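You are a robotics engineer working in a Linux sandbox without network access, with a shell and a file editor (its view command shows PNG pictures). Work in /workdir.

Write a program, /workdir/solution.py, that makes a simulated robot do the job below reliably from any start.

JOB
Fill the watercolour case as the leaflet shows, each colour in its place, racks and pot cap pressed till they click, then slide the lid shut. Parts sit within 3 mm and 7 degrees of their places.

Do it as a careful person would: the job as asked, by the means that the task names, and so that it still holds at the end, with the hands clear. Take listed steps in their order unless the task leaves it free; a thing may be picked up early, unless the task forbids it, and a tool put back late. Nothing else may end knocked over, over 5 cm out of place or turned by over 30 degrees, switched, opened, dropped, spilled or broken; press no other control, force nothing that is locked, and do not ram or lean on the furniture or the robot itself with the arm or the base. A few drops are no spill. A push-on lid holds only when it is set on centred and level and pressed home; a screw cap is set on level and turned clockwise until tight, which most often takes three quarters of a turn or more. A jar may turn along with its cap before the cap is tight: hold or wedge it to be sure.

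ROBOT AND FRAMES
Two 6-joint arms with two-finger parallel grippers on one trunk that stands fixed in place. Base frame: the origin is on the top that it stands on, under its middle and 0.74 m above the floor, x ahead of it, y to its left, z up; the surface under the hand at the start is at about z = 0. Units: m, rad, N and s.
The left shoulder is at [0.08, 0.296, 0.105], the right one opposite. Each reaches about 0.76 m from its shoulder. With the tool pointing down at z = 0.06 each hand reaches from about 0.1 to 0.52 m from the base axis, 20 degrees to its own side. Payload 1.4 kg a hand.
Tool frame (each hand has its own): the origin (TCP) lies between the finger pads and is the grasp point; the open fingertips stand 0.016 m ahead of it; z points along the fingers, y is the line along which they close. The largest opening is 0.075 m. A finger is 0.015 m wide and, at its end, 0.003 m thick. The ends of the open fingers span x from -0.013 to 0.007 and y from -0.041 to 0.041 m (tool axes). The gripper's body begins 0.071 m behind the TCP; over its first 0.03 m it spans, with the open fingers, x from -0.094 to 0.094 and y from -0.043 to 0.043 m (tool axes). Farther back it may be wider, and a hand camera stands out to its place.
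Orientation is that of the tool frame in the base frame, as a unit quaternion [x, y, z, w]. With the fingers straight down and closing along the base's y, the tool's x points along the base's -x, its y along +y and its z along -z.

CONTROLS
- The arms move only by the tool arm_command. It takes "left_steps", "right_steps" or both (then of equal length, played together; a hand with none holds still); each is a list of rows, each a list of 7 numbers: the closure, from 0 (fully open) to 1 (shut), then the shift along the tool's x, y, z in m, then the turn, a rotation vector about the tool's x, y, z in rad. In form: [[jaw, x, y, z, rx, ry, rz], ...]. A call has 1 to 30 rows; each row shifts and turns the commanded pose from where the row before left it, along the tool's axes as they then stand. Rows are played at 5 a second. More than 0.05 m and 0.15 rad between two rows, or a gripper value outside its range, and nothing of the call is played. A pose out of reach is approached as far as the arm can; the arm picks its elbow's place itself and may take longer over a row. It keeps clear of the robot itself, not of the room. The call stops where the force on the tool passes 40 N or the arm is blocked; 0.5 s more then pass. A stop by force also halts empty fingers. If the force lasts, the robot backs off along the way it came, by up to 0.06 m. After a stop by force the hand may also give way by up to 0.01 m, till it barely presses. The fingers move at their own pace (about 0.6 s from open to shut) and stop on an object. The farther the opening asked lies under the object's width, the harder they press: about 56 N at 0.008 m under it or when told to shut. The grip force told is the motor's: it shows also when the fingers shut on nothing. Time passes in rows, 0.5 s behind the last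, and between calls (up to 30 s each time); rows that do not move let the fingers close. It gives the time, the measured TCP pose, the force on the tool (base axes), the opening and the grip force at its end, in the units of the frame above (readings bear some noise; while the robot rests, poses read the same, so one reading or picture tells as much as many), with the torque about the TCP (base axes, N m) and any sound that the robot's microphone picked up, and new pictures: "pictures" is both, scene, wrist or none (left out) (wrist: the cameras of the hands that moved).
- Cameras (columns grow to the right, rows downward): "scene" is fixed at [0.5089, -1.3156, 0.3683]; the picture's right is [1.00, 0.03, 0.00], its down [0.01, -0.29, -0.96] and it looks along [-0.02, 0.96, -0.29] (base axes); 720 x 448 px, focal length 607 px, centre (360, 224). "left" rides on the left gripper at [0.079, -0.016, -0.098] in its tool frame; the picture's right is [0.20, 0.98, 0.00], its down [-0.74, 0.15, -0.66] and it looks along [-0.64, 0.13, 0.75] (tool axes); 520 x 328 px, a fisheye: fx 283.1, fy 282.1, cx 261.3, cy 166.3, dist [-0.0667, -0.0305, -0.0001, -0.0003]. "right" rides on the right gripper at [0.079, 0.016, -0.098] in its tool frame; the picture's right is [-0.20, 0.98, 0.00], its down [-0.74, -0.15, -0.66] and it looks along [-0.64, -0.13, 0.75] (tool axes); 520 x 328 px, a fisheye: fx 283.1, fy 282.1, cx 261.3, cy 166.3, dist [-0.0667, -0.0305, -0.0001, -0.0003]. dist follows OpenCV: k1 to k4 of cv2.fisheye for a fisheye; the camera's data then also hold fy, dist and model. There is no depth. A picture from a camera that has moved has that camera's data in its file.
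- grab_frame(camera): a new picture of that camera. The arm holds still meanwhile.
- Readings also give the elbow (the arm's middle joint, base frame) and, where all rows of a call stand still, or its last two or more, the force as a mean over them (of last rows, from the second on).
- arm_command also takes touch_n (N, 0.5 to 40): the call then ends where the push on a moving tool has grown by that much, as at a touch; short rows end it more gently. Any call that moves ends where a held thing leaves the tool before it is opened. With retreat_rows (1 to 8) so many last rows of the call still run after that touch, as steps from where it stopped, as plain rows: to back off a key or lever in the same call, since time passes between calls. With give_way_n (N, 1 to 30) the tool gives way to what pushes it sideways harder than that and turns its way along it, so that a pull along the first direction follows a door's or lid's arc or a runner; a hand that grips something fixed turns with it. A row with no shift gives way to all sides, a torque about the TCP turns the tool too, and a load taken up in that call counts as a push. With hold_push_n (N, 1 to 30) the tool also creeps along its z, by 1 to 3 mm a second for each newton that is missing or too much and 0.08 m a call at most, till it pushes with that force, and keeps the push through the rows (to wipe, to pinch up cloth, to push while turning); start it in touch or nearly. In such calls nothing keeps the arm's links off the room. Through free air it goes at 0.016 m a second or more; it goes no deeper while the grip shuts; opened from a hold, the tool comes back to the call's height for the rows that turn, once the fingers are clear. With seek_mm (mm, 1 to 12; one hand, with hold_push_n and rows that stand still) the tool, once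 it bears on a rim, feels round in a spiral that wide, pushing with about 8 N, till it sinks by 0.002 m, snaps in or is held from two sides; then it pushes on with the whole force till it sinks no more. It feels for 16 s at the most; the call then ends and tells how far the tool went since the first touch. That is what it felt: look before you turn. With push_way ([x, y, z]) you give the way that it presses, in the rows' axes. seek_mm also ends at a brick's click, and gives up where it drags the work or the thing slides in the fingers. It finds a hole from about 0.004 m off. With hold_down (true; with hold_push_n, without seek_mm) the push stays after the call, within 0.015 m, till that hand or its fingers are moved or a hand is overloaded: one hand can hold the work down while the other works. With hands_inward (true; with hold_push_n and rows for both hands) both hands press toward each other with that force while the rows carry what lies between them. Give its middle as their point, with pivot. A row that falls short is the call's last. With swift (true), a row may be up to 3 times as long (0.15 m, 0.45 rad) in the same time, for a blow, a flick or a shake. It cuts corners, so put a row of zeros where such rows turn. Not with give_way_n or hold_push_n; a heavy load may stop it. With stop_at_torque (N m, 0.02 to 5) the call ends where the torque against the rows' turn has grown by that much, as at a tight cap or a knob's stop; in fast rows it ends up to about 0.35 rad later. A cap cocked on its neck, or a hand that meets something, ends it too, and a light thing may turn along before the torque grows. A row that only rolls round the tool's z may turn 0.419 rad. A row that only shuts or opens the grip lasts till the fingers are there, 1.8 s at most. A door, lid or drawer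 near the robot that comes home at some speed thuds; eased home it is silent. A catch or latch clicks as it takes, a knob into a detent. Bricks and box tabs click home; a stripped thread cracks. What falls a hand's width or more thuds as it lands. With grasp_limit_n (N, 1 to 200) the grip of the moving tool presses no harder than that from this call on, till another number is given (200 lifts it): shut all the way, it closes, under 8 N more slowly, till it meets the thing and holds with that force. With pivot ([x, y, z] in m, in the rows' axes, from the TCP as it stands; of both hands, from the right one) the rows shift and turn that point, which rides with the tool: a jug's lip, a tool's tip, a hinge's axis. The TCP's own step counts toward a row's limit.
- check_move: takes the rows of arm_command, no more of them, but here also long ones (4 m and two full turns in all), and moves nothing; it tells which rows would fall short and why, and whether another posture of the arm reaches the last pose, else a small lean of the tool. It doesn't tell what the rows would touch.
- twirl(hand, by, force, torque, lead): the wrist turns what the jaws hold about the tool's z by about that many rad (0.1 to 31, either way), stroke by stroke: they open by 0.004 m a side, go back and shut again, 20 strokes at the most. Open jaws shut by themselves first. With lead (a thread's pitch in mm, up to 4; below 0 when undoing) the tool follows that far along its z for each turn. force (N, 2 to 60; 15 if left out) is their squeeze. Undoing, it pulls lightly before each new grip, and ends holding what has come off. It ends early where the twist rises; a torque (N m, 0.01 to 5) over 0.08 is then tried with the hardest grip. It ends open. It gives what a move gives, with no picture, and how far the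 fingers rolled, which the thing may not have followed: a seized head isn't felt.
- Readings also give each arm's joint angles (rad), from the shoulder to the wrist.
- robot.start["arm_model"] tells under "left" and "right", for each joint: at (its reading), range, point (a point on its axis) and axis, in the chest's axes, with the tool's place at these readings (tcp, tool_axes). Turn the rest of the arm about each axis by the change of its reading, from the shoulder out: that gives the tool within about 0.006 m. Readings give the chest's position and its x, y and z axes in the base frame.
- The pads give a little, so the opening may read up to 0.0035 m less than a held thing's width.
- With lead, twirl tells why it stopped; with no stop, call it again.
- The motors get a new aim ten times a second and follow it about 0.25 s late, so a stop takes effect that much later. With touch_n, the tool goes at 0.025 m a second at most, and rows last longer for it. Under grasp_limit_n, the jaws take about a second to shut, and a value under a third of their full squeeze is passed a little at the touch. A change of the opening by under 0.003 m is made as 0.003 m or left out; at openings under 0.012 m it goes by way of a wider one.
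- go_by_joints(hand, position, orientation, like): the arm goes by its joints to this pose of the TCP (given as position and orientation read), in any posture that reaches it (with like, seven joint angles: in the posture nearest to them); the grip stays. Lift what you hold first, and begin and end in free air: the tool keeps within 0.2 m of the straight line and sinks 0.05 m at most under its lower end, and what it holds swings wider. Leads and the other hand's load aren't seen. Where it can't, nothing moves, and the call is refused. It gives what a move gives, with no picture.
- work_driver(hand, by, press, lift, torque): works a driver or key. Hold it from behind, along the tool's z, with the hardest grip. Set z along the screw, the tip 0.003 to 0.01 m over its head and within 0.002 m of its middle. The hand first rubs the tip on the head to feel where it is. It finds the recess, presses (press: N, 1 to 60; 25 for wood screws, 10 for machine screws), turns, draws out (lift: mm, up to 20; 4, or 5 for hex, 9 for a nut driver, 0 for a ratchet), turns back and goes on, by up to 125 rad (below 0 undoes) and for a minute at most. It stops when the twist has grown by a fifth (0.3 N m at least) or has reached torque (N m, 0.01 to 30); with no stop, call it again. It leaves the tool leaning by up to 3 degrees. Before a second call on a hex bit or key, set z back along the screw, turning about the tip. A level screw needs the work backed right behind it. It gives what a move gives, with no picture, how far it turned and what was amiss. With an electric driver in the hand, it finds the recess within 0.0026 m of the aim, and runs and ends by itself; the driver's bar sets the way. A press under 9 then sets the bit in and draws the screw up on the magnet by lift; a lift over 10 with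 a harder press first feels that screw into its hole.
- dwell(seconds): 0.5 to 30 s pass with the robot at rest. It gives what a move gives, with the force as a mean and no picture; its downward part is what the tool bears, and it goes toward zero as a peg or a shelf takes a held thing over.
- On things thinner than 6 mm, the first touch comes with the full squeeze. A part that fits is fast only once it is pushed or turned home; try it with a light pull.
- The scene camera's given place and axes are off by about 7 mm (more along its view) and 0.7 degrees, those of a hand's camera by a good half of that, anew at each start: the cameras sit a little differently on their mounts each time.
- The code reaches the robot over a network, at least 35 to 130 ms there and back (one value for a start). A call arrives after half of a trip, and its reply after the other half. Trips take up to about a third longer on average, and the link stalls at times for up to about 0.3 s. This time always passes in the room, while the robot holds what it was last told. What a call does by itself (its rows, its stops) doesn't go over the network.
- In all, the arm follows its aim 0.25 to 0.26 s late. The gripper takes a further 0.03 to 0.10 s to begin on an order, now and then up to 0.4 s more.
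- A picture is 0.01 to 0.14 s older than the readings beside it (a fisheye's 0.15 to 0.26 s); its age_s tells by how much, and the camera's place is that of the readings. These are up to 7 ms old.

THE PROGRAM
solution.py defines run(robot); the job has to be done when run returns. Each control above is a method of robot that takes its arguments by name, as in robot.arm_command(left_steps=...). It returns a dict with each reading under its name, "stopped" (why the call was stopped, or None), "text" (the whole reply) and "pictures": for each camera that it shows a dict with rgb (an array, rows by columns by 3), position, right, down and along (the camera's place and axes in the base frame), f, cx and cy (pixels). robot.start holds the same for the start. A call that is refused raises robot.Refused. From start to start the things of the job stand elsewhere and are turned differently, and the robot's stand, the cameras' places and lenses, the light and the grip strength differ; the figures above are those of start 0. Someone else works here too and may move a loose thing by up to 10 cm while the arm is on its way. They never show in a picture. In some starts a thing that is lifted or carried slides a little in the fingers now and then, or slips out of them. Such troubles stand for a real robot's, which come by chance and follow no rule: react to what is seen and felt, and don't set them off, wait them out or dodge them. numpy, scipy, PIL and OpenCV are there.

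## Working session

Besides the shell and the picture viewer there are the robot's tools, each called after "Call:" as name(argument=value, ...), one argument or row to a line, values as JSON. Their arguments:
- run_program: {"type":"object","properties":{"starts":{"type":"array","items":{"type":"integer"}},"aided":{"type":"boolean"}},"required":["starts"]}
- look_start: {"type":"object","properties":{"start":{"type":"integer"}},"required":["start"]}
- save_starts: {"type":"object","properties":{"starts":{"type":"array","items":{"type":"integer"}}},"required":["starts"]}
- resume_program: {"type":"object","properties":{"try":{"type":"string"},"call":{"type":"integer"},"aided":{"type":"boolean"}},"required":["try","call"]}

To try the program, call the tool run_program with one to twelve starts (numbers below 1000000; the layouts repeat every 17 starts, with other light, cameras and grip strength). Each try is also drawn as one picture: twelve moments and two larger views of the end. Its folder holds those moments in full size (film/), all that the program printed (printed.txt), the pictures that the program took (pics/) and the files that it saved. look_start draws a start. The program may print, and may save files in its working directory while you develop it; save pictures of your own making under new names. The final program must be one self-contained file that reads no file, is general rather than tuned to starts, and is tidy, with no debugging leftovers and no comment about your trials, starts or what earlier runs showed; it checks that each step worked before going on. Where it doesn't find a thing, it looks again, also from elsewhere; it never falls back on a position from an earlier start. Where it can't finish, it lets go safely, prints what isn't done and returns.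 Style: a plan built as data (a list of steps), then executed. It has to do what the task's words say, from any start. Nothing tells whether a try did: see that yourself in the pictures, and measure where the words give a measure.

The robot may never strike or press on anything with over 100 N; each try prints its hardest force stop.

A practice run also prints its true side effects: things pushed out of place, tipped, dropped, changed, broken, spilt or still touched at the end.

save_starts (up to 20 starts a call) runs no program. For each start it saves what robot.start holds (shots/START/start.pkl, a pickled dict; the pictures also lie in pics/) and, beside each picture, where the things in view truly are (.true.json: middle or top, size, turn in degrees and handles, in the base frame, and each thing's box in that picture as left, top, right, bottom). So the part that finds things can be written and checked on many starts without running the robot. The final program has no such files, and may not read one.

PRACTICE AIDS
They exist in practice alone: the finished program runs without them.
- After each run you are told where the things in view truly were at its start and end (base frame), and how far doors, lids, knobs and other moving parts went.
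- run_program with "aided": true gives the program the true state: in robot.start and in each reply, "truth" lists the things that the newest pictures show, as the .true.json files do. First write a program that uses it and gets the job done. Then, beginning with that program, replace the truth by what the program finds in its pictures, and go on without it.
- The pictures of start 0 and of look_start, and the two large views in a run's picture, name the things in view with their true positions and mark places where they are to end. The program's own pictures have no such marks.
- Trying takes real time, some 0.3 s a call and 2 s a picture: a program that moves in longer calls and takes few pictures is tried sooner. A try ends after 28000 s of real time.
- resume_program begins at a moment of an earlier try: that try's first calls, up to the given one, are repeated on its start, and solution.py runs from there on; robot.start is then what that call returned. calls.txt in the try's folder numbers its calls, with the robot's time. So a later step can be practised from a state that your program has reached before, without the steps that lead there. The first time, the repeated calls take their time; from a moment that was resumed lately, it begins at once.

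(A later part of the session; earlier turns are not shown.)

View /workdir/pics/a.png

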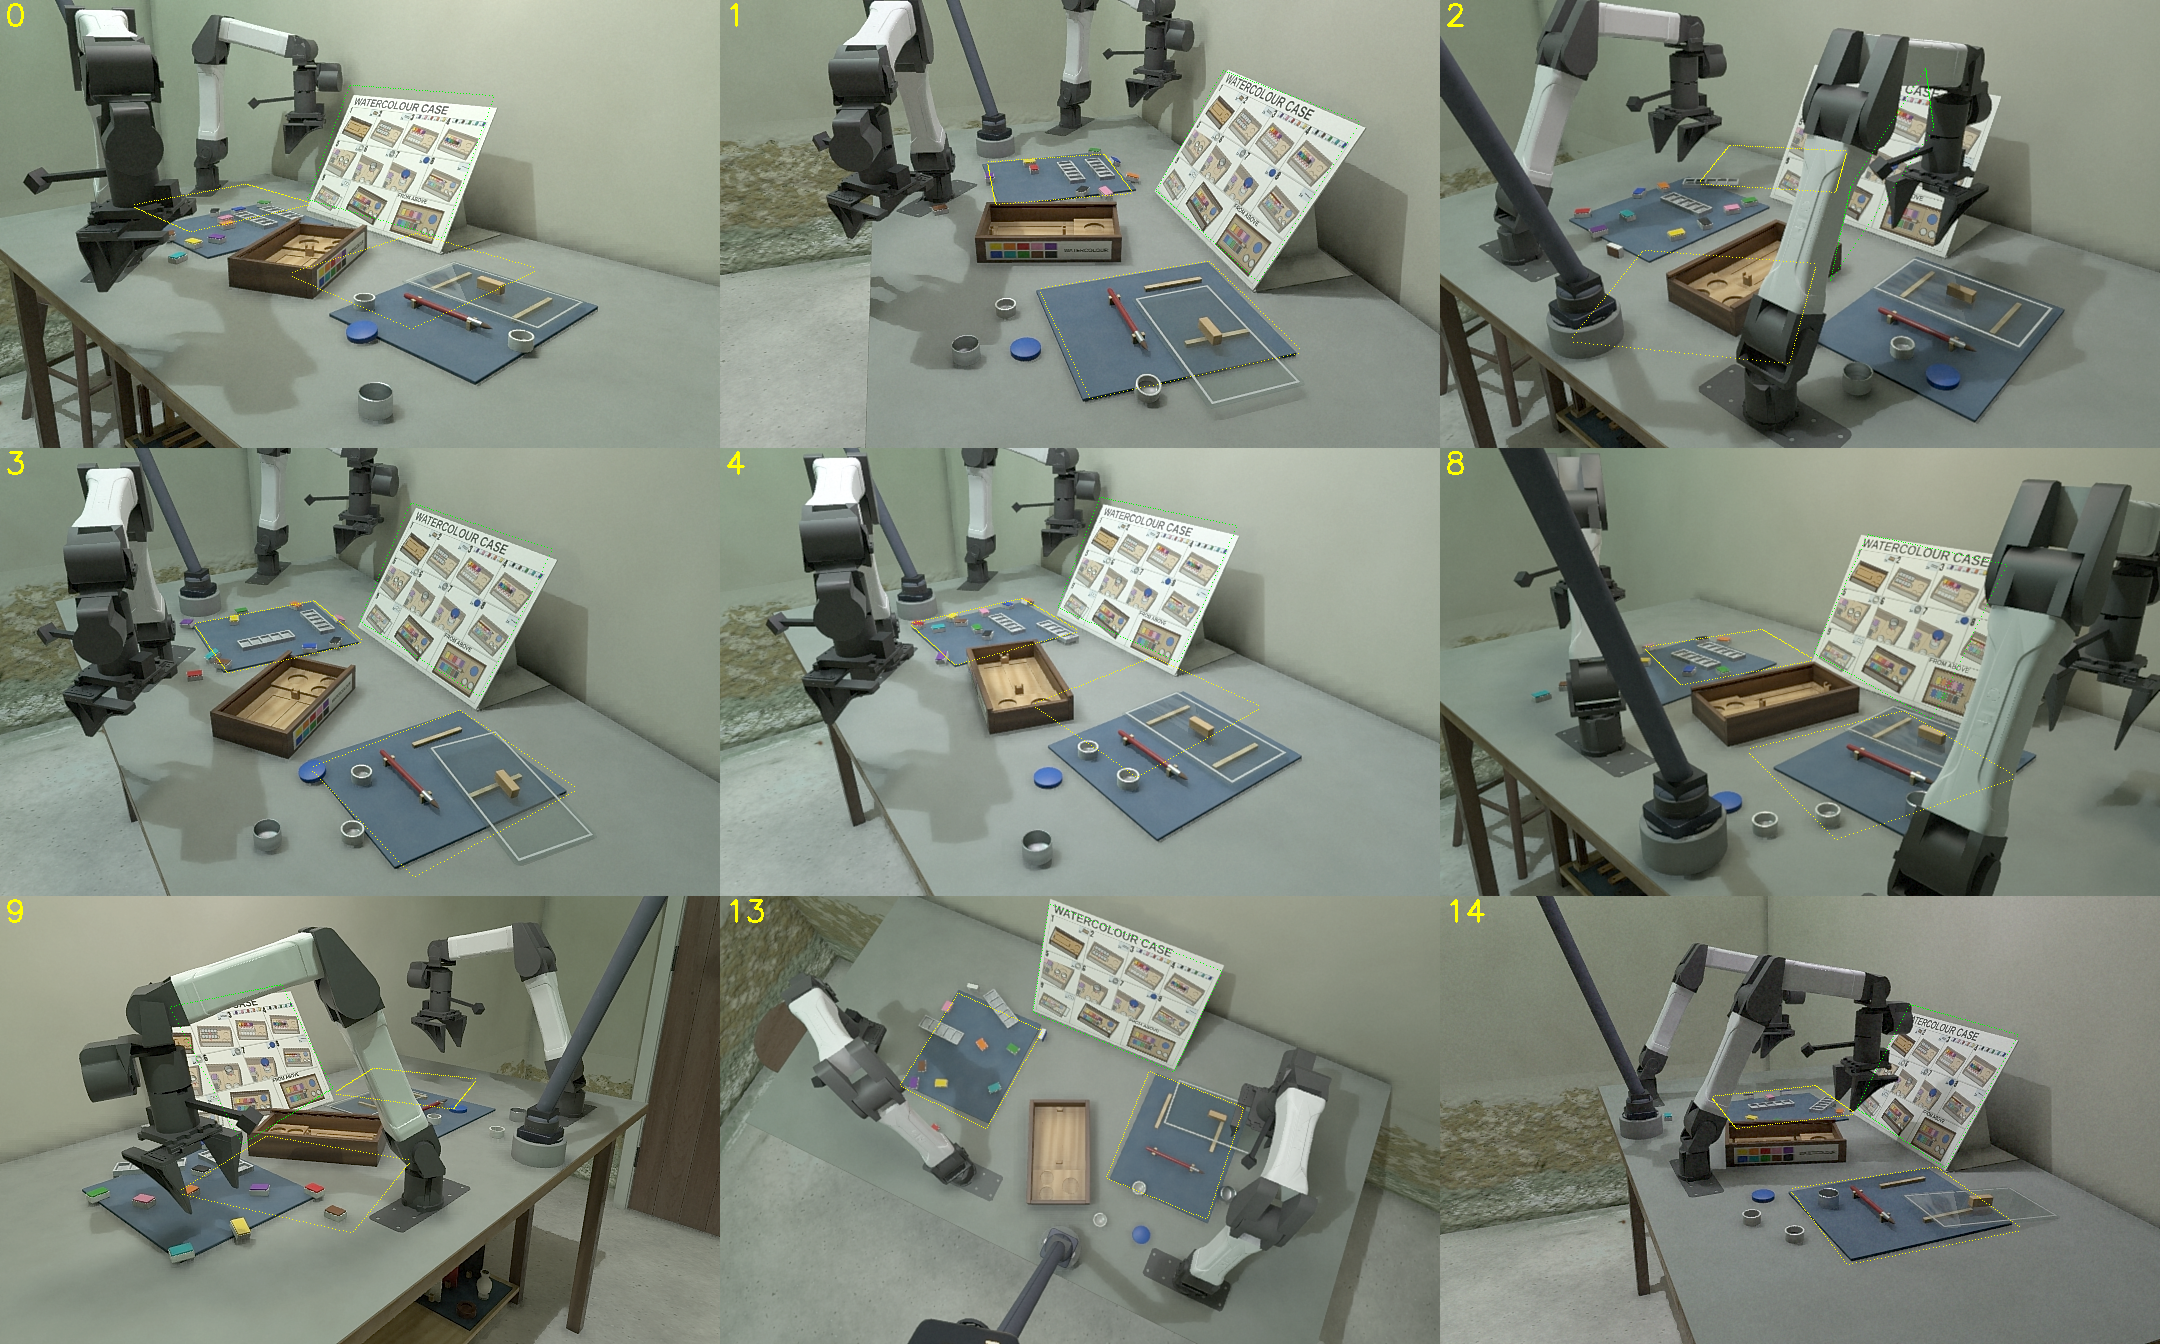

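```bash
cd /workdir && cat > src/c_scene.py <<'E'
# ---------------------------------------------------------------- the bench from the scene camera
# The bench frame lies mid-way along the leaflet's foot, with x pointing to the wall behind it.

BOARD_PLACES = [shift(-0.185, 0.3), shift(-0.185, -0.3)]


def grey_gain(rgb, usable):
    """Gains that make the commonest greyish colour of a picture, the table's, neutral."""
    pixels = cv2.blur(rgb.astype(np.float32), (3, 3))[usable] + 4
    pixels = pixels[(pixels.min(1) > 45) & (pixels.max(1) < 235)]
    chroma = np.log(pixels[:, ::2] / pixels[:, 1:2])
    middle = np.array([-0.05, -0.03])
    for width in (0.2, 0.12, 0.06, 0.06):
        middle = np.average(chroma, 0, np.exp(-0.5 * (norm(chroma - middle) / width) ** 2) + 1e-9)
    return np.exp([-middle[0], 0, -middle[1]])


def quad_marks(corners, place):
    """Points inside and just outside a flat four-cornered thing, with weights that tell them apart."""
    a, b, _, d = corners
    marks = np.linspace(0.08, 0.92, 6)
    spots = [(u, v, 1 / 36) for u in marks for v in marks]
    spots += [(*p, -1 / 24) for m in marks for e in (-0.1, 1.1) for p in ((m, e), (e, m))]
    return apply(place, MM * np.array([a + u * (b - a) + v * (d - a) for u, v, _ in spots])), np.array(spots)[:, 2]


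def best_place(view, patterns, xs, ys, yaws):
    """The level pose at which weighted points, each set on an image of its own, score best."""
    grid = np.array([[x, y, 0] for x in xs for y in ys])
    best = (-np.inf, None)
    for yaw in yaws:
        scores = 0
        for image, points, weights in patterns:
            pixels = view.project(grid[:, None] + apply(rot_z(yaw), points))
            scores = scores + (sample(image, pixels) * view.sees(pixels)) @ weights
        if scores.max() > best[0]:
            best = (scores.max(), flat(*grid[scores.argmax(), :2], yaw))
    return best


def find_bench(view):
    """The bench's pose, from the white leaflet and the two blue boards in front of it."""
    grey = view.tone.mean(2)
    paper = cv2.morphologyEx(grey, cv2.MORPH_CLOSE, np.ones((15, 15), np.uint8))
    paper = ramp(paper, np.percentile(grey, 70), np.percentile(grey, 98)) * ramp(cv2.blur(paper - grey, (21, 21)), -0.6, 0.6)
    blue = ramp(-warmth(view.tone), 0.12, 0.3)
    paper, blue = (cv2.GaussianBlur(np.float32(image) - 0.3, (0, 0), 2.5) for image in (paper, blue))
    patterns = [(paper, *quad_marks(leaflet_corners(), np.eye(4)))]
    patterns += [(blue, *quad_marks(rectangle(*BOARD_SIZE, BOARD_HEIGHT), place)) for place in BOARD_PLACES]
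    _, T = best_place(view, patterns, np.arange(0.1, 0.9, 0.03), np.arange(-0.7, 0.7, 0.03), np.arange(-90, 91, 5) * DEG)
    near = np.linspace(-0.03, 0.03, 13)
    score, T = best_place(view, patterns, T[0, 3] + near, T[1, 3] + near, yaw_of(T) + 2.5 * near)
    return T if score > 0.7 else None
E
cat > t_scene.py <<'E'
from dbg import *
ims=[]
def jint(s,j): return np.array([-s*j[0],j[1],j[3],j[4],s*(j[5]-np.pi/2),s*j[6]])
for s in map(int,sys.argv[1:]):
    st=pickle.load(open(f'shots/{s}/start.pkl','rb'))
    v=View(st['pictures']['scene']);v.balance(grey_gain(v.rgb,~v.blocked))
    for h,sd in(('left',1),('right',-1)):
        root=np.array([.06,.3*sd,.105]);b,T=arm_balls(root,jint(sd,st[h+'_joint angles']))
        v.blocked|=v.cover_balls(np.vstack([b,placed(T,hand_balls(sd,.075)),pillar_balls(root)]))
    v.blocked|=v.cover_balls(mast_balls())
    t=time.time();L=find_bench(v)
    im=canvas(v)
    if L is not None:
        overlay(im,v,leaflet_wire,L)
        for b in BOARD_PLACES: overlay(im,v,board_outline,L@b,col=(0,255,255))
        print(s,fmt(L),round(time.time()-t,2),st['right_position'],st['left_position'])
    else: print(s,'none')
    cv2.putText(im,str(s),(5,25),0,1,(0,255,255),2);ims.append(im)
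sheet(ims[:9],3)
E
./build.sh; python3 t_scene.py 0 2 3 4 8 9 11 13 14 1 5 6 7 10 12 15 16; python3 -c "
import pickle;st=pickle.load(open('shots/0/start.pkl','rb'));print(st.keys());print(st['arm_model']['left'])"
```

```text
0 (540.0 -210.0 0.0 y48.6 t0.0) 0.54 [0.1872, -0.6299, 0.1172] [0.2977, 0.2418, 0.1295]
2 (520.0 -85.0 0.0 y-2.1 t0.0) 0.58 [0.3986, -0.2937, 0.1209] [0.3983, 0.294, 0.1124]
3 (565.0 -155.0 0.0 y45.7 t0.0) 0.6 [0.1868, -0.6299, 0.1166] [0.2991, 0.2411, 0.1242]
4 (575.0 -185.0 0.0 y48.6 t0.0) 0.59 [0.1879, -0.6293, 0.1165] [0.2977, 0.2414, 0.1253]
8 (555.0 215.0 0.0 y-5.7 t0.0) 0.54 [0.3989, -0.2948, 0.1215] [0.188, 0.6305, 0.106]
9 (525.0 260.0 0.0 y0.7 t0.0) 0.57 [0.3975, -0.294, 0.1219] [0.1855, 0.6265, 0.0996]
11 (530.0 235.0 0.0 y0.0 t0.0) 0.6 [0.3978, -0.294, 0.1226] [0.1854, 0.6242, 0.0853]
13 (555.0 130.0 0.0 y-0.7 t0.0) 0.6 [0.3991, -0.2945, 0.1217] [0.1869, 0.631, 0.1058]
14 (530.0 -310.0 0.0 y0.0 t0.0) 0.58 [0.3991, -0.2933, 0.1218] [0.3975, 0.2932, 0.1129]
1 (575.0 -155.0 0.0 y44.3 t0.0) 0.61 [0.1863, -0.6274, 0.1172] [0.2988, 0.2414, 0.1253]
5 (565.0 -150.0 0.0 y47.1 t0.0) 0.54 [0.1874, -0.6296, 0.1158] [0.2998, 0.242, 0.1408]
6 (590.0 -160.0 0.0 y46.4 t0.0) 0.57 [0.1677, -0.5346, 0.1246] [0.2988, 0.2404, 0.1253]
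7 (475.0 -225.0 0.0 y1.4 t0.0) 0.58 [0.3987, -0.2938, 0.1225] [0.3983, 0.2931, 0.1146]
10 (580.0 -180.0 0.0 y44.3 t0.0) 0.57 [0.187, -0.629, 0.1165] [0.2991, 0.2412, 0.1228]
12 (590.0 -175.0 0.0 y44.3 t0.0) 0.57 [0.1872, -0.6293, 0.1164] [0.2979, 0.2415, 0.1173]
15 (570.0 -130.0 0.0 y45.7 t0.0) 0.55 [0.1873, -0.6296, 0.1166] [0.2971, 0.2409, 0.1205]
16 (560.0 -175.0 0.0 y46.4 t0.0) 0.58 [0.1879, -0.6302, 0.1163] [0.2998, 0.242, 0.1432]
dict_keys(['stopped', 'text', 'clock', 'left_position', 'left_orientation', 'left_contact_force', 'left_moment', 'left_finger_gap', 'left_grip_force', 'left_joint angles', 'left_elbow', 'right_position', 'right_orientation', 'right_contact_force', 'right_moment', 'right_finger_gap', 'right_grip_force', 'right_joint angles', 'right_elbow', 'chest position', 'chest axes', 'pictures', 'arm_model'])
{'at': [0.19949, 0.07016, 0.0, 1.73748, 1.34635, 1.55945, 0.18692], 'range': [[-2.58309, 3.01942], [-1.53589, 2.05949], [0.0, 0.0], [0.03491, 3.05433], [-1.53589, 1.53589], [0.03491, 3.10669], [-2.05949, 2.05949]], 'point': [[0.06, 0.3, -0.0409], [0.0796, 0.296, 0.0], [0.0796, 0.296, 0.0], [0.0977, 0.2923, 0.2634], [0.345, 0.2423, 0.2642], [0.3828, 0.2347, 0.1897], [0.3436, 0.2422, 0.1549]], 'axis': [[0.0, 0.0, -1.0], [0.1982, 0.9802, 0.0], [0.0, 0.0, 0.0], [0.1982, 0.9802, 0.0], [0.1982, 0.9802, 0.0], [0.9801, -0.1982, -0.0124], [0.0144, 0.0086, 0.9999]], 'slides': [False, False, False, False, False, False, False], 'tcp': [0.2977, 0.2417, 0.0246], 'tool_axes': [[-0.9998, 0.0127, 0.0143], [0.0126, 0.9999, -0.0088], [-0.0144, -0.0086, -0.9999]]}
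```

```bash
cd /workdir
python3 - <<'E'
import pickle
L=pickle.load(open('/workdir/runs/007_start13/log_left.pkl','rb'))
r=L[5]['r'];print({k:v for k,v in r.items() if k!='truth'})
L=pickle.load(open('/workdir/runs/005_start13/log_left.pkl','rb'))
for e in L:
    if e['tag']=='pic': print({k:(v if k!='rgb' else v.shape) for k,v in e['pic'].items()});print(e['truth']);break
print(set(e['r']['text'].split('clock')[0][:200] for e in L if e['r']))
E
cat runs/007_start13/calls.txt | head -8; ls runs/007_start13
```

```text
{'stopped': None, 'text': "clock: 7.9\nleft_position: [0.2199, 0.0851, 0.0807]\nleft_orientation: [0.543, 0.839, -0.009, 0.001]\nleft_contact_force: [0.5, 0.1, 1.7]\nleft_moment: [0.04, 0.08, 0.05]\nleft_finger_gap: 0.075\nleft_grip_force: 0.0\nleft_joint angles: [0.953, 0.154, 0.0, 1.834, 1.145, 1.555, -0.195]\nleft_elbow: [0.0949, 0.251, 0.3661]\nright_position: [0.3992, -0.2942, 0.1217]\nright_orientation: [0.003, 1.0, 0.006, -0.008]\nright_contact_force: [0.1, 0.1, 0.5]\nright_moment: [-0.03, -0.03, 0.03]\nright_finger_gap: 0.075\nright_grip_force: 0.1\nright_joint angles: [0.009, 0.452, 0.0, 1.285, 1.421, 1.559, 0.016]\nright_elbow: [0.1949, -0.2988, 0.3429]\nleft joints allow a turn about the tool's z of: [1.92, -2.443]\nchest position: [-0.0003, -0.0002, 0.1049]\nchest axes: [[1.0, 0.0, 0.0], [0.0, 1.0, 0.0], [0.0, 0.0, 1.0]]", 'clock': 7.9, 'left_position': [0.2199, 0.0851, 0.0807], 'left_orientation': [0.543, 0.839, -0.009, 0.001], 'left_contact_force': [0.5, 0.1, 1.7], 'left_moment': [0.04, 0.08, 0.05], 'left_finger_gap': 0.075, 'left_grip_force': 0.0, 'left_joint angles': [0.953, 0.154, 0.0, 1.834, 1.145, 1.555, -0.195], 'left_elbow': [0.0949, 0.251, 0.3661], 'right_position': [0.3992, -0.2942, 0.1217], 'right_orientation': [0.003, 1.0, 0.006,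 -0.008], 'right_contact_force': [0.1, 0.1, 0.5], 'right_moment': [-0.03, -0.03, 0.03], 'right_finger_gap': 0.075, 'right_grip_force': 0.1, 'right_joint angles': [0.009, 0.452, 0.0, 1.285, 1.421, 1.559, 0.016], 'right_elbow': [0.1949, -0.2988, 0.3429], "left joints allow a turn about the tool's z of": [1.92, -2.443], 'chest position': [-0.0003, -0.0002, 0.1049], 'chest axes': [[1.0, 0.0, 0.0], [0.0, 1.0, 0.0], [0.0, 0.0, 1.0]]}
{'position': array([0.2246, 0.3875, 0.1987]), 'right': array([-0.1914,  0.9814, -0.0072]), 'down': array([0.7548, 0.1519, 0.6381]), 'along': array([ 0.6274,  0.1168, -0.7699]), 'f': 283.1, 'cx': 261.3, 'cy': 166.3, 'fy': 282.1, 'dist': array([-0.0667, -0.0305, -0.0001, -0.0003]), 'model': 'fisheye', 'age_s': 0.159, 'rgb': (328, 520, 3)}
[{'name': 'watercolour case', 'centre': [0.206, 0.1, 0.026], 'size': [0.256, 0.15, 0.051], 'yaw': -155.0, 'tilt': 0, 'foot_top_z': [0.0, 0.051]}, {'name': 'paint pan', 'centre': [0.243, 0.46, 0.013], 'size': [0.02, 0.03, 0.014], 'yaw': 23.0, 'tilt': 0, 'foot_top_z': [0.006, 0.02]}, {'name': 'paint pan', 'centre': [0.385, 0.415, 0.013], 'size': [0.02, 0.03, 0.014], 'yaw': -30.0, 'tilt': 0, 'foot_top_z': [0.006, 0.02]}, {'name': 'paint pan', 'centre': [0.125, 0.418, 0.007], 'size': [0.02, 0.03, 0.014], 'yaw': 81.0, 'tilt': 0, 'foot_top_z': [0.0, 0.014]}, {'name': 'paint pan', 'centre': [0.446, 0.555, 0.013], 'size': [0.02, 0.03, 0.014], 'yaw': 92.0, 'tilt': 0, 'foot_top_z': [0.006, 0.02]}, {'name': 'paint pan', 'centre': [0.214, 0.525, 0.013], 'size': [0.02, 0.03, 0.014], 'yaw': 110.0, 'tilt': 0, 'foot_top_z': [0.006, 0.02]}, {'name': 'paint pan', 'centre': [0.48, 0.281, 0.01], 'size': [0.02, 0.03, 0.014], 'yaw': -87.0, 'tilt': 90, 'foot_top_z': [0.0, 0.02]}, {'name': 'paint pan', 'centre': [0.29, 0.327, 0.013], 'size':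 [0.02, 0.03, 0.014], 'yaw': -131.0, 'tilt': 0, 'foot_top_z': [0.006, 0.02]}, {'name': 'paint pan', 'centre': [0.409, 0.334, 0.013], 'size': [0.02, 0.03, 0.014], 'yaw': 169.0, 'tilt': 0, 'foot_top_z': [0.006, 0.02]}, {'name': 'paint pan', 'centre': [0.264, 0.53, 0.013], 'size': [0.02, 0.03, 0.014], 'yaw': 117.0, 'tilt': 0, 'foot_top_z': [0.006, 0.02]}, {'name': 'paint pan', 'centre': [0.531, 0.522, 0.01], 'size': [0.02, 0.03, 0.014], 'yaw': 10.0, 'tilt': 90, 'foot_top_z': [0.0, 0.02]}, {'name': 'mixing well', 'centre': [0.099, -0.06, 0.009], 'size': [0.032, 0.032, 0.017], 'yaw': 167.0, 'tilt': 0, 'foot_top_z': [0.0, 0.017]}, {'name': 'mixing well', 'centre': [0.207, -0.115, 0.015], 'size': [0.032, 0.032, 0.017], 'yaw': -117.0, 'tilt': 0, 'foot_top_z': [0.006, 0.023]}, {'name': 'rinsing pot', 'centre': [0.284, -0.314, 0.015], 'size': [0.038, 0.038, 0.024], 'yaw': 120.0, 'tilt': 12, 'foot_top_z': [-0.002, 0.033]}, {'name': 'travel brush', 'centre': [0.307, -0.171, 0.018], 'size': [0.157, 0.009, 0.009], 'yaw': -90.0, 'tilt': 11, 'foot_top_z': [0.013, 0.024]}, {'name': 'sliding lid', 'centre': [0.456, -0.224, 0.024], 'size': [0.247, 0.137, 0.021], 'yaw': 93.0, 'tilt': 0, 'foot_top_z': [0.013, 0.036]}]
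{''}
1 3.0 s arm_command
2 5.8 s arm_command
3 5.9 s grab_frame
4 6.8 s arm_command
5 6.9 s grab_frame
6 7.9 s arm_command
7 8.0 s grab_frame
8 9.0 s arm_command
calls.txt
film
film.png
log_left.pkl
pics
printed.txt
solution.py
```

```bash
cd /workdir && cat > src/a_geometry.py <<'E'
"""Fill the watercolour case as its leaflet shows and slide the lid shut.

The hand cameras do the measuring: wire models of the case and its parts are fitted to the edges
in their pictures, which also calibrates the soft arms. The job is the list PLAN at the end.
Poses are 4 x 4 matrices in the base frame; a part's origin is the middle of its underside.
"""
from dataclasses import dataclass, field

import cv2
import numpy as np
from scipy.optimize import linear_sum_assignment
from scipy.spatial.transform import Rotation

MM = 0.001
DEG = np.pi / 180
UP = np.array([0.0, 0.0, 1.0])


class Trouble(Exception):
    """A step did not work out."""


# ---------------------------------------------------------------- poses (most take stacks of them)

def pose(at=(0, 0, 0), turn=None):
    at = np.asarray(at, float)
    T = np.tile(np.eye(4), at.shape[:-1] + (1, 1))
    T[..., :3, 3] = at
    if turn is not None:
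        T[..., :3, :3] = turn
    return T


def shift(x=0.0, y=0.0, z=0.0):
    return pose(np.stack(np.broadcast_arrays(x, y, z), -1))


def spin(axis, angle):
    T = np.tile(np.eye(4), np.shape(angle) + (1, 1))
    a, b = (axis + 1) % 3, (axis + 2) % 3
    T[..., a, a] = T[..., b, b] = np.cos(angle)
    T[..., b, a] = np.sin(angle)
    T[..., a, b] = -np.sin(angle)
    return T


def rot_x(angle):
    return spin(0, angle)


def rot_y(angle):
    return spin(1, angle)


def rot_z(angle):
    return spin(2, angle)


def rot(vector):
    return pose(turn=cv2.Rodrigues(np.array(vector, float))[0])


def flat(x, y, yaw, z=0.0):
    return shift(x, y, z) @ rot_z(yaw)


def inv(T):
    turn = np.swapaxes(T[..., :3, :3], -1, -2)
    return pose(-(turn @ T[..., :3, 3:])[..., 0], turn)


def apply(T, points):
    moved = np.asarray(points) @ np.swapaxes(T[..., :3, :3], -1, -2)
    return moved + (T[..., :3, 3] if np.ndim(points) == 1 else T[..., None, :3, 3])


def rotvec(T):
    return Rotation.from_matrix(T[..., :3, :3]).as_rotvec()


def nudge(T, step):
    """T shifted by step[:3] and turned about its own origin by step[3:], in base axes."""
    return pose(T[:3, 3] + step[:3], rot(step[3:])[:3, :3] @ T[:3, :3])


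def between(A, B):
    """The nudge that takes A to B."""
    return np.concatenate([B[..., :3, 3] - A[..., :3, 3], rotvec(B @ inv(A))], -1)


def yaw_of(T):
    return np.arctan2(T[..., 1, 0], T[..., 0, 0])


def tilt_of(T):
    return np.arccos(np.clip(T[..., 2, 2], -1, 1))


def level(T, z=0.0):
    return flat(*T[:2, 3], yaw_of(T), z)


def wrap(angle, period=2 * np.pi):
    return (angle + period / 2) % period - period / 2


def norm(v):
    return np.sqrt((np.asarray(v) ** 2).sum(-1))


def unit(v):
    return v / (norm(v)[..., None] + 1e-12)


def ramp(value, low, high):
    return np.clip((value - low) / (high - low), 0, 1)


def combinations(*choices):
    """Every combination of the choices, as one flat array for each."""
    return [grid.ravel() for grid in np.meshgrid(*choices, indexing="ij")]


def box_distance(points, low, high):
    """Signed distance of points from an axis-aligned box."""
    d = np.maximum(np.asarray(low) - points, points - np.asarray(high))
    return norm(np.maximum(d, 0)) + np.minimum(d.max(-1), 0)


def ball_gap(balls, others):
    """The least gap between two sets of balls (x, y, z, radius)."""
    apart = norm(balls[..., :, None, :3] - others[..., None, :, :3])
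    return (apart - balls[..., :, None, 3] - others[..., None, :, 3]).min((-1, -2))


def placed(T, balls):
    centres = apply(T, balls[:, :3])
    return np.concatenate([centres, np.broadcast_to(balls[:, 3:], centres.shape[:-1] + (1,))], -1)


DOWN = rot_y(np.pi)


# ---------------------------------------------------------------- arm kinematics
# Joints: base yaw, shoulder, elbow, wrist pitch, wrist yaw, roll; the same signs for both arms.

SHOULDER, UPPER_ARM, FOREARM, WRIST = 0.02, 0.264, (0.245, 0.06), 0.074
TOOL = np.array([0.044, 0.0, 0.1662])
JOINT_LOW = np.array([-2.58, -1.53, 0.25, -1.535, -1.53, -2.055])
JOINT_HIGH = np.array([2.58, 2.05, 3.05, 1.535, 1.53, 2.055])
JOINT_AXES = (2, 1, 1, 1, 0, 2)


def links(root, q):
    """The frames that the six joints turn, and the tool's."""
    q = np.moveaxis(q, -1, 0)
    base = pose(root) @ rot_z(q[0])
    shoulder = base @ shift(SHOULDER) @ rot_y(q[1])
    elbow = shoulder @ shift(z=UPPER_ARM) @ rot_y(q[2] - np.pi / 2)
    pitch = elbow @ shift(FOREARM[0], 0, FOREARM[1]) @ rot_y(q[3] - np.pi / 2)
    centre = pitch @ shift(z=-WRIST) @ rot_x(q[4])
    roll = centre @ rot_z(q[5])
    return base, shoulder, elbow, pitch, centre, roll, roll @ DOWN @ pose(TOOL)


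def forward(root, q):
    return links(root, q)[-1]


def inverse(root, T):
    """Joint angles for a tool pose; not a number where it is too far away."""
    centre = apply(T, -TOOL) - root
    yaw = np.arctan2(centre[..., 1], centre[..., 0])
    M = rot_z(-yaw) @ T @ DOWN
    pitch = np.arctan2(M[..., 0, 2], M[..., 2, 2])
    r = norm(centre[..., :2]) - SHOULDER + WRIST * np.sin(pitch)
    z = centre[..., 2] + WRIST * np.cos(pitch)
    fore = np.hypot(*FOREARM)
    cosine = (r * r + z * z - UPPER_ARM ** 2 - fore ** 2) / (2 * UPPER_ARM * fore)
    bend = np.where(np.abs(cosine) <= 1, np.arccos(np.clip(cosine, -1, 1)), np.nan)
    shoulder = np.arctan2(r, z) - np.arctan2(fore * np.sin(bend), UPPER_ARM + fore * cosine)
    elbow = bend + np.arctan2(FOREARM[1], FOREARM[0])
    return np.stack([yaw, shoulder, elbow, pitch - shoulder - elbow + np.pi,
                     -np.arcsin(np.clip(M[..., 1, 2], -1, 1)), np.arctan2(M[..., 1, 0], M[..., 1, 1])], -1)


def twists(frames, axes, point):
    """As columns, the nudges of a point that turns about an axis of each frame give."""
    return np.array([[*np.cross(F[:3, axis], point - F[:3, 3]), *F[:3, axis]] for F, axis in zip(frames, axes)]).T


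def jacobian(root, q, point):
    return twists(links(root, q), JOINT_AXES, point)


# The robot as balls (x, y, z, radius). The hand's are in the tool frame, a finger's y from its pad.
FINGER_BALLS = MM * np.array([
    [4.5, 1.3, 14, 2], [-3, 1.3, 14, 2], [4.5, 2, 6, 2.5], [-8, 2, 6, 2.5], [4, 2.5, -2, 3],
    [-11, 2.5, -2, 3], [3, 3.5, -11, 4], [-14, 3.5, -11, 4], [2, 5.5, -21, 6], [-18, 5.5, -21, 6],
    [0, 8, -32, 8], [-22, 8, -32, 8], [-3, 11, -45, 11], [-27, 11, -45, 11],
    [-3, 12, -60, 12], [-45, 11, -50, 11], [-65, 12, -61, 12], [-83, 12, -66, 11]])
BODY_BALLS = MM * np.array(
    [[x, y, -80, 12] for x in (0, -28, -56, -83) for y in (-33, 0, 33)]
    + [[-44, 0, z, 36] for z in (-112, -140, -170)] + [[x, 0, -108, 10] for x in (5, 30, 55)])
CAMERA_BALL = MM * np.array([87, 0, -107, 21])
UPPER_BALLS = np.array([[0, 0, z, 0.04] for z in np.linspace(0, UPPER_ARM, 7)])
FORE_BALLS = np.array([[x, 0, FOREARM[1], 0.038] for x in np.linspace(0.03, FOREARM[0], 6)])
MOTOR_BALLS = np.array([[0.035, 0, -WRIST, 0.038], [0.072, 0, -WRIST, 0.04]])
PILLAR_BALLS = np.array([[0, 0, -0.09, 0.038], [0, 0, -0.06, 0.038]])
MAST_BALLS = np.array([[0, 0, 0.015, 0.052], [0, 0, 0.06, 0.045]]
                      + [[-0.31 * s, 0, 0.07 + 0.95 * s, 0.026] for s in np.arange(0.03, 0.75, 0.035)])


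def hand_balls(side, gap):
    camera = CAMERA_BALL + (0, -0.018 * side, 0, 0)
    return np.vstack([(FINGER_BALLS + (0, gap / 2, 0, 0)) * (1, s, 1, 1) for s in (1, -1)]
                     + [BODY_BALLS, camera])


def arm_balls(root, q):
    """Balls round the pillar and upper arm, balls round the forearm and wrist, and the tool pose."""
    base, shoulder, elbow, pitch, _, _, tool = links(root, q)
    upper = np.concatenate([placed(base, PILLAR_BALLS), placed(shoulder, UPPER_BALLS)], -2)
    return upper, np.concatenate([placed(elbow, FORE_BALLS), placed(pitch, MOTOR_BALLS)], -2), tool

E
python3 - <<'E'
s=open('/workdir/src/b_vision.py').read()
s=s.replace('''def ramp(value, low, high):
    return np.clip((value - low) / (high - low), 0, 1)


''','')
open('/workdir/src/b_vision.py','w').write(s)
E
cat > src/d_arm.py <<'E'


# ---------------------------------------------------------------- one arm

FULL_GAP = 0.075
PLAY = 0.001 * np.array([3.5, 1, 0.5, 2.5, 3.5, 2])      # a link trails its motor by this much
FRICTION = 0.001 * np.array([5, 17, 12, 14, 14, 14])     # a motor trails its aim by this much
OFFSETS, SAG, MOUNT = slice(0, 6), slice(6, 9), slice(9, 15)
ERROR_DOUBT = np.array([0.03] + [0.05] * 5 + [0.03] * 3 + [0.004] * 3 + [0.012] * 3)


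def levers(q):
    """How far out the hand hangs from the shoulder, the elbow and the wrist, in the joints' places."""
    slope = q[..., 1] + q[..., 2] - np.pi / 2
    wrist = -0.13 * np.sin(slope + q[..., 3] - np.pi / 2)
    elbow = wrist + FOREARM[0] * np.cos(slope) + FOREARM[1] * np.sin(slope)
    return np.stack([elbow + UPPER_ARM * np.sin(q[..., 1]), elbow, wrist], -1)


class Arm:
    """An arm with what is known of its errors. Joint angles are the links' true ones unless named motor or aim."""

    def __init__(self, robot, name):
        self.robot, self.name, self.side = robot, name, 1 if name == "left" else -1
        points = robot.start["arm_model"][name]["point"]
        self.root = np.round(robot.start["chest position"], 2) * (1, 1, 0) + (*points[0][:2], robot.start["chest position"][2])
        self.errors = np.zeros(len(ERROR_DOUBT))
        self.motor, self.way = None, np.zeros(6)
        self.read(robot.start)
        self.nominal_mount = inv(forward(self.root, self.motor)) @ View(robot.start["pictures"][name]).T
        self.aim, self.synced = self.motor.copy(), False
        self.opening = self.gap
        self.stopped = None

    def read(self, reply):
        j, s = reply[self.name + "_joint angles"], self.side
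        motor = np.array([-s * j[0], j[1], j[3], j[4], s * (j[5] - np.pi / 2), s * j[6]])
        position = forward(self.root, motor)[:3, 3]
        J = jacobian(self.root, motor, position)[:3]
        motor += J.T @ np.linalg.solve(J @ J.T + 0.02 * np.eye(3), reply[self.name + "_position"] - position)
        if self.motor is not None:
            self.way = np.clip(self.way + (motor - self.motor) / np.maximum(PLAY, 0.002), -1, 1)
        self.motor, self.reply = motor, reply
        self.gap = reply[self.name + "_finger_gap"]
        self.force = np.array(reply[self.name + "_contact_force"])

    def bend(self, q):
        """True minus motor angles, without the play."""
        bend = np.zeros(np.shape(q)) + self.errors[OFFSETS]
        bend[..., 1:4] += self.errors[SAG] * levers(q)
        return bend

    def joints(self, motor, way):
        return motor + self.bend(motor) - PLAY * way

    @property
    def q(self):
        return self.joints(self.motor, self.way)

    @property
    def tool(self):
        return forward(self.root, self.q)

    @property
    def mount(self):
        return nudge(self.nominal_mount, self.errors[MOUNT])

    def slack(self, q):
        """How far the motors stay from their limits at these angles; -1 where there are none."""
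        motor = q - self.bend(q)
        return np.nan_to_num(np.minimum(motor - JOINT_LOW, JOINT_HIGH - motor).min(-1), nan=-1)

    def balls(self):
        upper, fore, tool = arm_balls(self.root, self.q)
        return np.vstack([upper, fore, placed(tool, hand_balls(self.side, self.gap))])

    def sync(self):
        """Aim the motors at where they stand, so that their aim is known again."""
        motor = np.clip(self.motor, JOINT_LOW + 0.01, JOINT_HIGH - 0.01)
        T = forward(self.root, motor)
        self.read(self.robot.go_by_joints(hand=self.name, position=T[:3, 3].tolist(),
                                          orientation=Rotation.from_matrix(T[:3, :3]).as_quat().tolist()))
        self.aim, self.synced = motor, True

    def play(self, aims, pace=0.04, still=0, **options):
        """Lead the motors' aim through a list of angles, by at most pace metres a row."""
        path = [self.aim]
        for aim in np.clip(np.reshape(aims, (-1, 6)), JOINT_LOW, JOINT_HIGH):
            poses = forward(self.root, np.linspace(path[-1], aim, 9))
            steps = between(poses[:-1], poses[1:])
            count = 8 * max(norm(steps[:, :3]).max() / pace, norm(steps[:, 3:]).max() / min(0.135, 5 * pace))
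            path += list(np.linspace(path[-1], aim, int(count) + 2)[1:])
        poses = forward(self.root, np.array(path + path[-1:] * still))
        steps = inv(poses[:-1]) @ poses[1:]
        rows = np.c_[np.full(len(steps), 1 - self.opening / FULL_GAP), steps[:, :3, 3], rotvec(steps)]
        for first in range(0, len(rows), 30):
            reply = self.robot.arm_command(**{self.name + "_steps": rows[first:first + 30].tolist()}, **options)
            self.read(reply)
            self.aim, self.stopped = path[min(first + 30, len(path) - 1)], reply["stopped"]
            if self.stopped or np.abs(self.aim - self.motor).max() > 0.25:
                self.aim, self.synced = self.motor.copy(), False
                raise Trouble(f"the {self.name} arm was stopped: {self.stopped or 'it fell short'}")

    def follow(self, path, pace=0.04, still=1, **options):
        """Lead the links through a list of angles, aiming ahead of them by the friction and the play."""
        aims, last, lead = [], self.q, self.aim - self.motor + PLAY * self.way
        for q in path:
            lead = np.where(np.abs(q - last) > 0.002, np.sign(q - last) * (FRICTION + PLAY), lead)
            last = np.where(np.abs(q - last) > 0.002, q, last)
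            aims.append(q - self.bend(q - self.bend(q)) + lead)
        self.play(aims, pace, still, **options)

    def look(self):
        view = View(self.robot.grab_frame(camera=self.name)["pictures"][self.name])
        view.arm, view.motor, view.way, view.gap = self, self.motor, self.way, self.gap
        self.locate(view)
        view.blocked = view.off_lens | view.cover([apply(view.tool, hull) for hull in finger_hulls(view.gap)], 4)
        return view

    def locate(self, view):
        view.tool = forward(self.root, self.joints(view.motor, view.way))
        view.T = view.tool @ self.mount
E
cat > ex5.py <<'E'


# survey dataset
import pickle
WALL = 0.205
def room_gap(bench, balls):
    p = apply(inv(bench), balls[..., :3])
    back, top = MM * np.array(LEAFLET_TOP)
    face = (p[..., 2] * back - p[..., 0] * top) / np.hypot(back, top)
    leaflet = np.maximum(face, np.maximum(np.abs(p[..., 1]) - MM * LEAFLET_WIDTH, p[..., 2] - top))
    return (np.minimum(leaflet, WALL - p[..., 0]) - balls[..., 3]).min(-1)
def clear(arm, other, bench, q):
    upper, fore, tool = arm_balls(arm.root, q)
    hand = placed(tool, hand_balls(arm.side, 0.075))
    big = np.concatenate([fore, hand[..., 2 * len(FINGER_BALLS):, :], hand[..., [0, 12, 18, 30], :]], -2)
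    al = np.concatenate([upper[..., 4:, :], big], -2)
    return np.min([room_gap(bench, al) - 0.05, ball_gap(al, np.vstack([MAST_BALLS, other.balls()])) - 0.03,
                   ball_gap(big[..., 8:, :], upper) - 0.01, hand[..., 2].min(-1) - 0.08, arm.slack(q) - 0.03], 0)
def posture(yaw, r, z, tilt, roll):
    q = inverse(np.array([0, 0, 0.105]), shift(r, 0, z) @ rot_y(-tilt * DEG) @ DOWN)
    return q + (yaw, 0, 0, 0, 0, roll * DEG)
def route(arm, other, bench, goal):
    a = arm.q
    tuck = posture(0, 0.16, 0.16, 5, 0)
    def t(q): return np.r_[q[0], tuck[1:5], q[5]]
    for vias in ([], [t(a)], [t(goal)], [t(a), t(goal)]):
        path = [a] + vias + [goal]
        qs = np.vstack([np.linspace(x, y, 14) for x, y in zip(path, path[1:])])
        c = clear(arm, other, bench, qs)
        if c.min() >= min(0, c[0] - 0.005): return path[1:]
def run(robot):
    log = []
    try:
        arms = [Arm(robot, 'left'), Arm(robot, 'right')]
        v = View(robot.start['pictures']['scene']); v.balance(grey_gain(v.rgb, ~v.blocked))
        v.blocked |= v.cover_balls(np.vstack([a.balls() for a in arms] + [MAST_BALLS]))
        bench = find_bench(v)
        x, y = combinations(np.arange(-0.56, 0.12, 0.03), np.arange(-0.62, 0.63, 0.03))
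        cells = apply(bench, np.c_[x, y, 0 * x + 0.01])
        cells = cells[(x < 0) | (np.abs(y) > 0.22)]
        for a in arms: cells = cells[norm(cells[:, :2] - a.root[:2]) > 0.06]
        cells = cells[norm(cells[:, :2]) > 0.07]
        cells = cells[np.min([norm(cells[:, :2] - a.root[:2]) for a in arms], 0) < 0.8]
        need = np.ones(len(cells))
        arms.sort(key=lambda a: norm(a.root[:2] - apply(bench, (-0.2, 0, 0))[:2]))
        for a in arms: a.sync()
        def park(a, o):
            goal = np.array([a.q[0], -0.75, 2.15, 1.2, 0, 0])
            r = route(a, o, bench, goal)
            print('park', r is not None, clear(a, o, bench, goal))
            if r: a.follow(r)
        park(arms[1], arms[0])
        for arm, other in (arms, arms[::-1]):
            probe = arm.look()
            probe.blocked = probe.off_lens | probe.cover([apply(probe.tool, np.vstack([h for h in finger_hulls(g)[:4]])) for g in (0, .075)] + [apply(probe.tool, finger_hulls(0)[4])], 4)
            probe.blocked[:12] = probe.blocked[-12:] = True
            Q = np.array([posture(yaw, *p) for yaw in np.arange(-140, 141, 10) * DEG
                          for p in ((.16, .16, 5, 90), (.16, .16, 5, -90), (.16, .16, 5, 0), (.28, .17, 8, 0), (.30, .15, 5, 80), (.30, .15, 5, -80), (.40, .17, 12, 0), (.52, .17, 25, 0), (.52, .17, 25, 50), (.52, .17, 25, -50))])
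            Q = Q[clear(arm, other, bench, Q) > 0]
            cover = []
            for T in forward(arm.root, Q) @ arm.mount:
                probe.T = T
                d = T[:3, 3] - cells
                cover.append(probe.sees(probe.project(cells)) * ramp(norm(d), 0.46, 0.38) * ramp(d[:, 2] / norm(d), 0.55, 0.68))
            cover = np.array(cover); chosen = []
            while True:
                gain = np.minimum(cover, need).sum(1); k = gain.argmax()
                if gain[k] < (5 if arm is arms[0] or chosen else 25): break
                chosen.append(k); need = np.maximum(need - 0.75 * cover[k], 0); cover[k] = 0
            print(arm.name, len(Q), 'views', len(chosen), 'left', (need > .6).sum(), 'of', len(need))
            n = 0
            while chosen:
                k = min(chosen, key=lambda k: np.abs((Q[k] - arm.q) * (2, 1, 1, 1, 1, .7)).max()); chosen.remove(k)
                r = route(arm, other, bench, Q[k])
                if r is None: print('no route'); continue
                arm.opening = (0, 0.075, 0.03)[n % 3]; n += 1
                arm.follow(r, still=2)
                rep = robot.grab_frame(camera=arm.name)
                log.append(dict(arm=arm.name, motor=arm.motor, way=arm.way, gap=arm.gap, aim=arm.aim, want=Q[k], pic=rep['pictures'][arm.name], truth=rep.get('truth'), other=other.motor))
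            if n and arm is arms[0]: park(arm, other)
    finally:
        pickle.dump(dict(log=log, start=robot.start, bench=bench), open('survey.pkl', 'wb'))
E
./build.sh ex5.py
cat > fake.py <<'E'
# kinematic stand-in for the robot, to check plans offline
import pickle,numpy as np
import solution as S
class Fake:
    class Refused(Exception): pass
    def __init__(s,n):
        s.start=pickle.load(open(f'shots/{n}/start.pkl','rb'));s.r=dict(s.start);s.T={};s.calls=0;s.rows=0
        for h in('left','right'): s.T[h]=S.pose(s.r[h+'_position'],S.Rotation.from_quat(s.r[h+'_orientation']).as_matrix())
    def set(s,h):
        sd=1 if h=='left' else -1;q=S.inverse(np.array([.06,.3*sd,.105]),s.T[h])
        s.r=dict(s.r);s.r[h+'_joint angles']=[-sd*q[0],q[1],0,q[2],q[3],sd*q[4]+np.pi/2,sd*q[5]];s.r[h+'_position']=s.T[h][:3,3];s.calls+=1;return s.r
    def go_by_joints(s,hand,position,orientation): s.T[hand]=S.pose(position,S.Rotation.from_quat(orientation).as_matrix());return s.set(hand)
    def arm_command(s,**k):
        for h in('left','right'):
            if h+'_steps' in k:
                for r in k[h+'_steps']:
                    assert S.norm(r[1:4])<.05 and S.norm(r[4:])<.15
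                    s.T[h]=s.T[h]@S.pose(r[1:4])@S.rot(r[4:]);s.rows+=1
                return s.set(h)
    def grab_frame(s,camera): return s.start
if __name__=='__main__':
    import sys
    for n in map(int,sys.argv[1:]):
        f=Fake(n);print('--',n);S.run(f);print(f.calls,f.rows)
E
time python3 fake.py 0 2 7 8 13 14
```

```text
-- 0
park True -0.044004043386644764
right 173 views 19 left 132 of 740
no route
no route
park True 0.013835278288335433
left 38 views 0 left 132 of 740
21 177
-- 2
park True 0.013835278288335447
right 174 views 20 left 239 of 869
park True 0.01383527828833542
left 169 views 9 left 7 of 869
33 307
-- 7
park True 0.013835278288335489
right 174 views 24 left 136 of 866
no route
park True 0.013835278288335461
left 171 views 5 left 33 of 866
32 301
-- 8
park True 0.013835278288335461
left 174 views 21 left 190 of 870
park True 0.013835278288335447
right 170 views 5 left 72 of 870
no route
30 268
-- 13
park True 0.013835278288335503
left 174 views 20 left 236 of 873
park True 0.013835278288335447
right 169 views 8 left 29 of 873
33 353
-- 14
park True 0.013835278288335489
right 174 views 23 left 157 of 867
park True 0.013835278288335475
left 170 views 4 left 87 of 867
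31 270
real	0m6.518s
user	0m6.162s
sys	0m0.300s
```

Call:
run_program(
  starts=[0,8],
  aided=true,
)

```text
start 0: the program ran to its end; ended at 51 s after 41 calls; force stops 0; side effects: none; picture: runs/008_start0/film.png
truly, at the start (base frame, m): watercolour case middle [0.394, -0.317, 0.026], turned 71.0 degrees; paint pan middle [0.171, -0.229, 0.013], turned 55.0 degrees; paint pan middle [0.207, -0.104, 0.013], turned -45.0 degrees; paint pan middle [0.194, -0.061, 0.013], turned 137.0 degrees; paint pan middle [0.209, -0.199, 0.013], turned -113.0 degrees; paint pan middle [0.206, 0.014, 0.013], turned 133.0 degrees; paint pan middle [0.161, -0.294, 0.007], turned -25.0 degrees; paint pan middle [0.255, 0.076, 0.013], turned 75.0 degrees; paint pan middle [0.109, -0.178, 0.013], turned -159.0 degrees; paint pan middle [0.156, -0.003, 0.013], turned -171.0 degrees; mixing well middle [0.504, -0.503, 0.015], turned -45.0 degrees; mixing well middle [0.708, -0.622, 0.015], turned 32.0 degrees; rinsing pot middle [0.52, -0.76, 0.012], turned -139.0 degrees; travel brush middle [0.621, -0.54, 0.018], turned -45.0 degrees; sliding lid middle [0.698, -0.462, 0.025], turned -45.0 degrees; pan rack middle [0.308, -0.004, 0.011], turned -45.0 degrees
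truly, at the end (base frame, m): watercolour case middle [0.394, -0.317, 0.026], turned 71.0 degrees; paint pan middle [0.171, -0.229, 0.013], turned 55.0 degrees; paint pan middle [0.207, -0.104, 0.013], turned -45.0 degrees; paint pan middle [0.051, -0.128, 0.012], turned -8.0 degrees; paint pan middle [0.194, -0.061, 0.013], turned 137.0 degrees; paint pan middle [0.209, -0.199, 0.013], turned -113.0 degrees; paint pan middle [0.206, 0.014, 0.013], turned 133.0 degrees; paint pan middle [0.161, -0.294, 0.007], turned -25.0 degrees; paint pan middle [0.255, 0.076, 0.013], turned 75.0 degrees; paint pan middle [0.109, -0.178, 0.013], turned -159.0 degrees; paint pan middle [0.156, -0.003, 0.013], turned -171.0 degrees; mixing well middle [0.504, -0.503, 0.015], turned -45.0 degrees; mixing well middle [0.708, -0.622, 0.015], turned 32.0 degrees; rinsing pot middle [0.52, -0.76, 0.012], turned -139.0 degrees; travel brush middle [0.621, -0.54, 0.018], turned -45.0 degrees; sliding lid middle [0.698, -0.462, 0.025], turned -45.0 degrees
park True -0.044004043386644764
right 173 views 19 left 132 of 740
no route
no route
park True 0.013835278288335391
left 36 views 0 left 132 of 740

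start 8: the program ran to its end; ended at 80 s after 56 calls; force stops 0; side effects: none; picture: runs/008_start8/film.png
truly, at the start (base frame, m): watercolour case middle [0.341, 0.202, 0.026], turned 165.0 degrees; paint pan middle [0.298, 0.562, 0.013], turned 44.0 degrees; paint pan middle [0.521, 0.568, 0.007], turned 28.0 degrees; paint pan middle [0.231, 0.463, 0.013], turned 75.0 degrees; paint pan middle [0.363, 0.639, 0.011], turned -58.0 degrees; paint pan middle [0.221, 0.671, 0.007], turned -108.0 degrees; paint pan middle [0.336, 0.45, 0.013], turned -53.0 degrees; paint pan middle [0.074, 0.55, 0.007], turned -89.0 degrees; paint pan middle [0.382, 0.398, 0.013], turned -12.0 degrees; paint pan middle [0.132, 0.563, 0.007], turned -124.0 degrees; paint pan middle [0.479, 0.595, 0.013], turned 70.0 degrees; mixing well middle [0.091, -0.041, 0.009], turned -148.0 degrees; mixing well middle [0.161, -0.082, 0.009], turned -87.0 degrees; rinsing pot middle [0.247, -0.164, 0.018], turned -155.0 degrees; travel brush middle [0.307, -0.071, 0.018], turned -90.0 degrees; sliding lid middle [0.417, -0.07, 0.025], turned -90.0 degrees
truly, at the end (base frame, m): watercolour case middle [0.341, 0.202, 0.026], turned 165.0 degrees; paint pan middle [0.298, 0.562, 0.013], turned 44.0 degrees; paint pan middle [0.521, 0.568, 0.007], turned 28.0 degrees; paint pan middle [0.231, 0.463, 0.013], turned 75.0 degrees; paint pan middle [0.363, 0.639, 0.011], turned -58.0 degrees; paint pan middle [0.221, 0.671, 0.007], turned -108.0 degrees; paint pan middle [0.336, 0.45, 0.013], turned -53.0 degrees; paint pan middle [0.074, 0.55, 0.007], turned -89.0 degrees; paint pan middle [0.382, 0.398, 0.013], turned -12.0 degrees; paint pan middle [0.132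, 0.563, 0.007], turned -124.0 degrees; paint pan middle [0.479, 0.595, 0.013], turned 70.0 degrees; mixing well middle [0.091, -0.041, 0.009], turned -148.0 degrees; mixing well middle [0.161, -0.082, 0.009], turned -87.0 degrees; rinsing pot middle [0.247, -0.164, 0.018], turned -155.0 degrees; travel brush middle [0.307, -0.071, 0.018], turned -90.0 degrees; sliding lid middle [0.417, -0.07, 0.025], turned -90.0 degrees
park True 0.013835278288335461
left 174 views 21 left 190 of 870
park True 0.013835278288335503
right 173 views 5 left 72 of 870
no route
```

```bash
cd /workdir && cat > t_show.py <<'E'
from dbg import *
D=pickle.load(open(sys.argv[1],'rb'));ims=[]
for i,e in enumerate(D['log']):
    im=canvas(View(e['pic']),0.75);cv2.putText(im,f"{i}{e['arm'][0]}",(5,20),0,.7,(0,255,255),2);ims.append(im)
print(np.round(np.array([e['motor']-e['want'] for e in D['log']])*1000).astype(int)[:12])
sheet(ims,5)
E
python3 t_show.py runs/008_start0/survey.pkl; cat runs/008_start0/calls.txt | head -12
```

```text
[[  9  -5   8   5  11   0]
 [  0  -7   0  -7  -7  -5]
 [ -2   3   5  -7   7   1]
 [  8   1   5   1  -9  -5]
 [  8   2   3  12   5  -2]
 [  5 -22   5   8   9  -2]
 [ -4   4  10  -9 -14   0]
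 [ -6   3   5   1   3   7]
 [ -4 -16  -2  11   7   3]
 [  1  11  -3  -4  -9   9]
 [  5   6   6  -6  14   0]
 [  4  -4   0   4  -9  -5]]
1 1.2 s go_by_joints
2 2.0 s go_by_joints
3 3.8 s arm_command
4 3.9 s grab_frame
5 6.7 s arm_command
6 6.8 s grab_frame
7 8.6 s arm_command
8 8.7 s grab_frame
9 12.1 s arm_command
10 12.2 s grab_frame
11 13.6 s arm_command
12 13.7 s grab_frame
```

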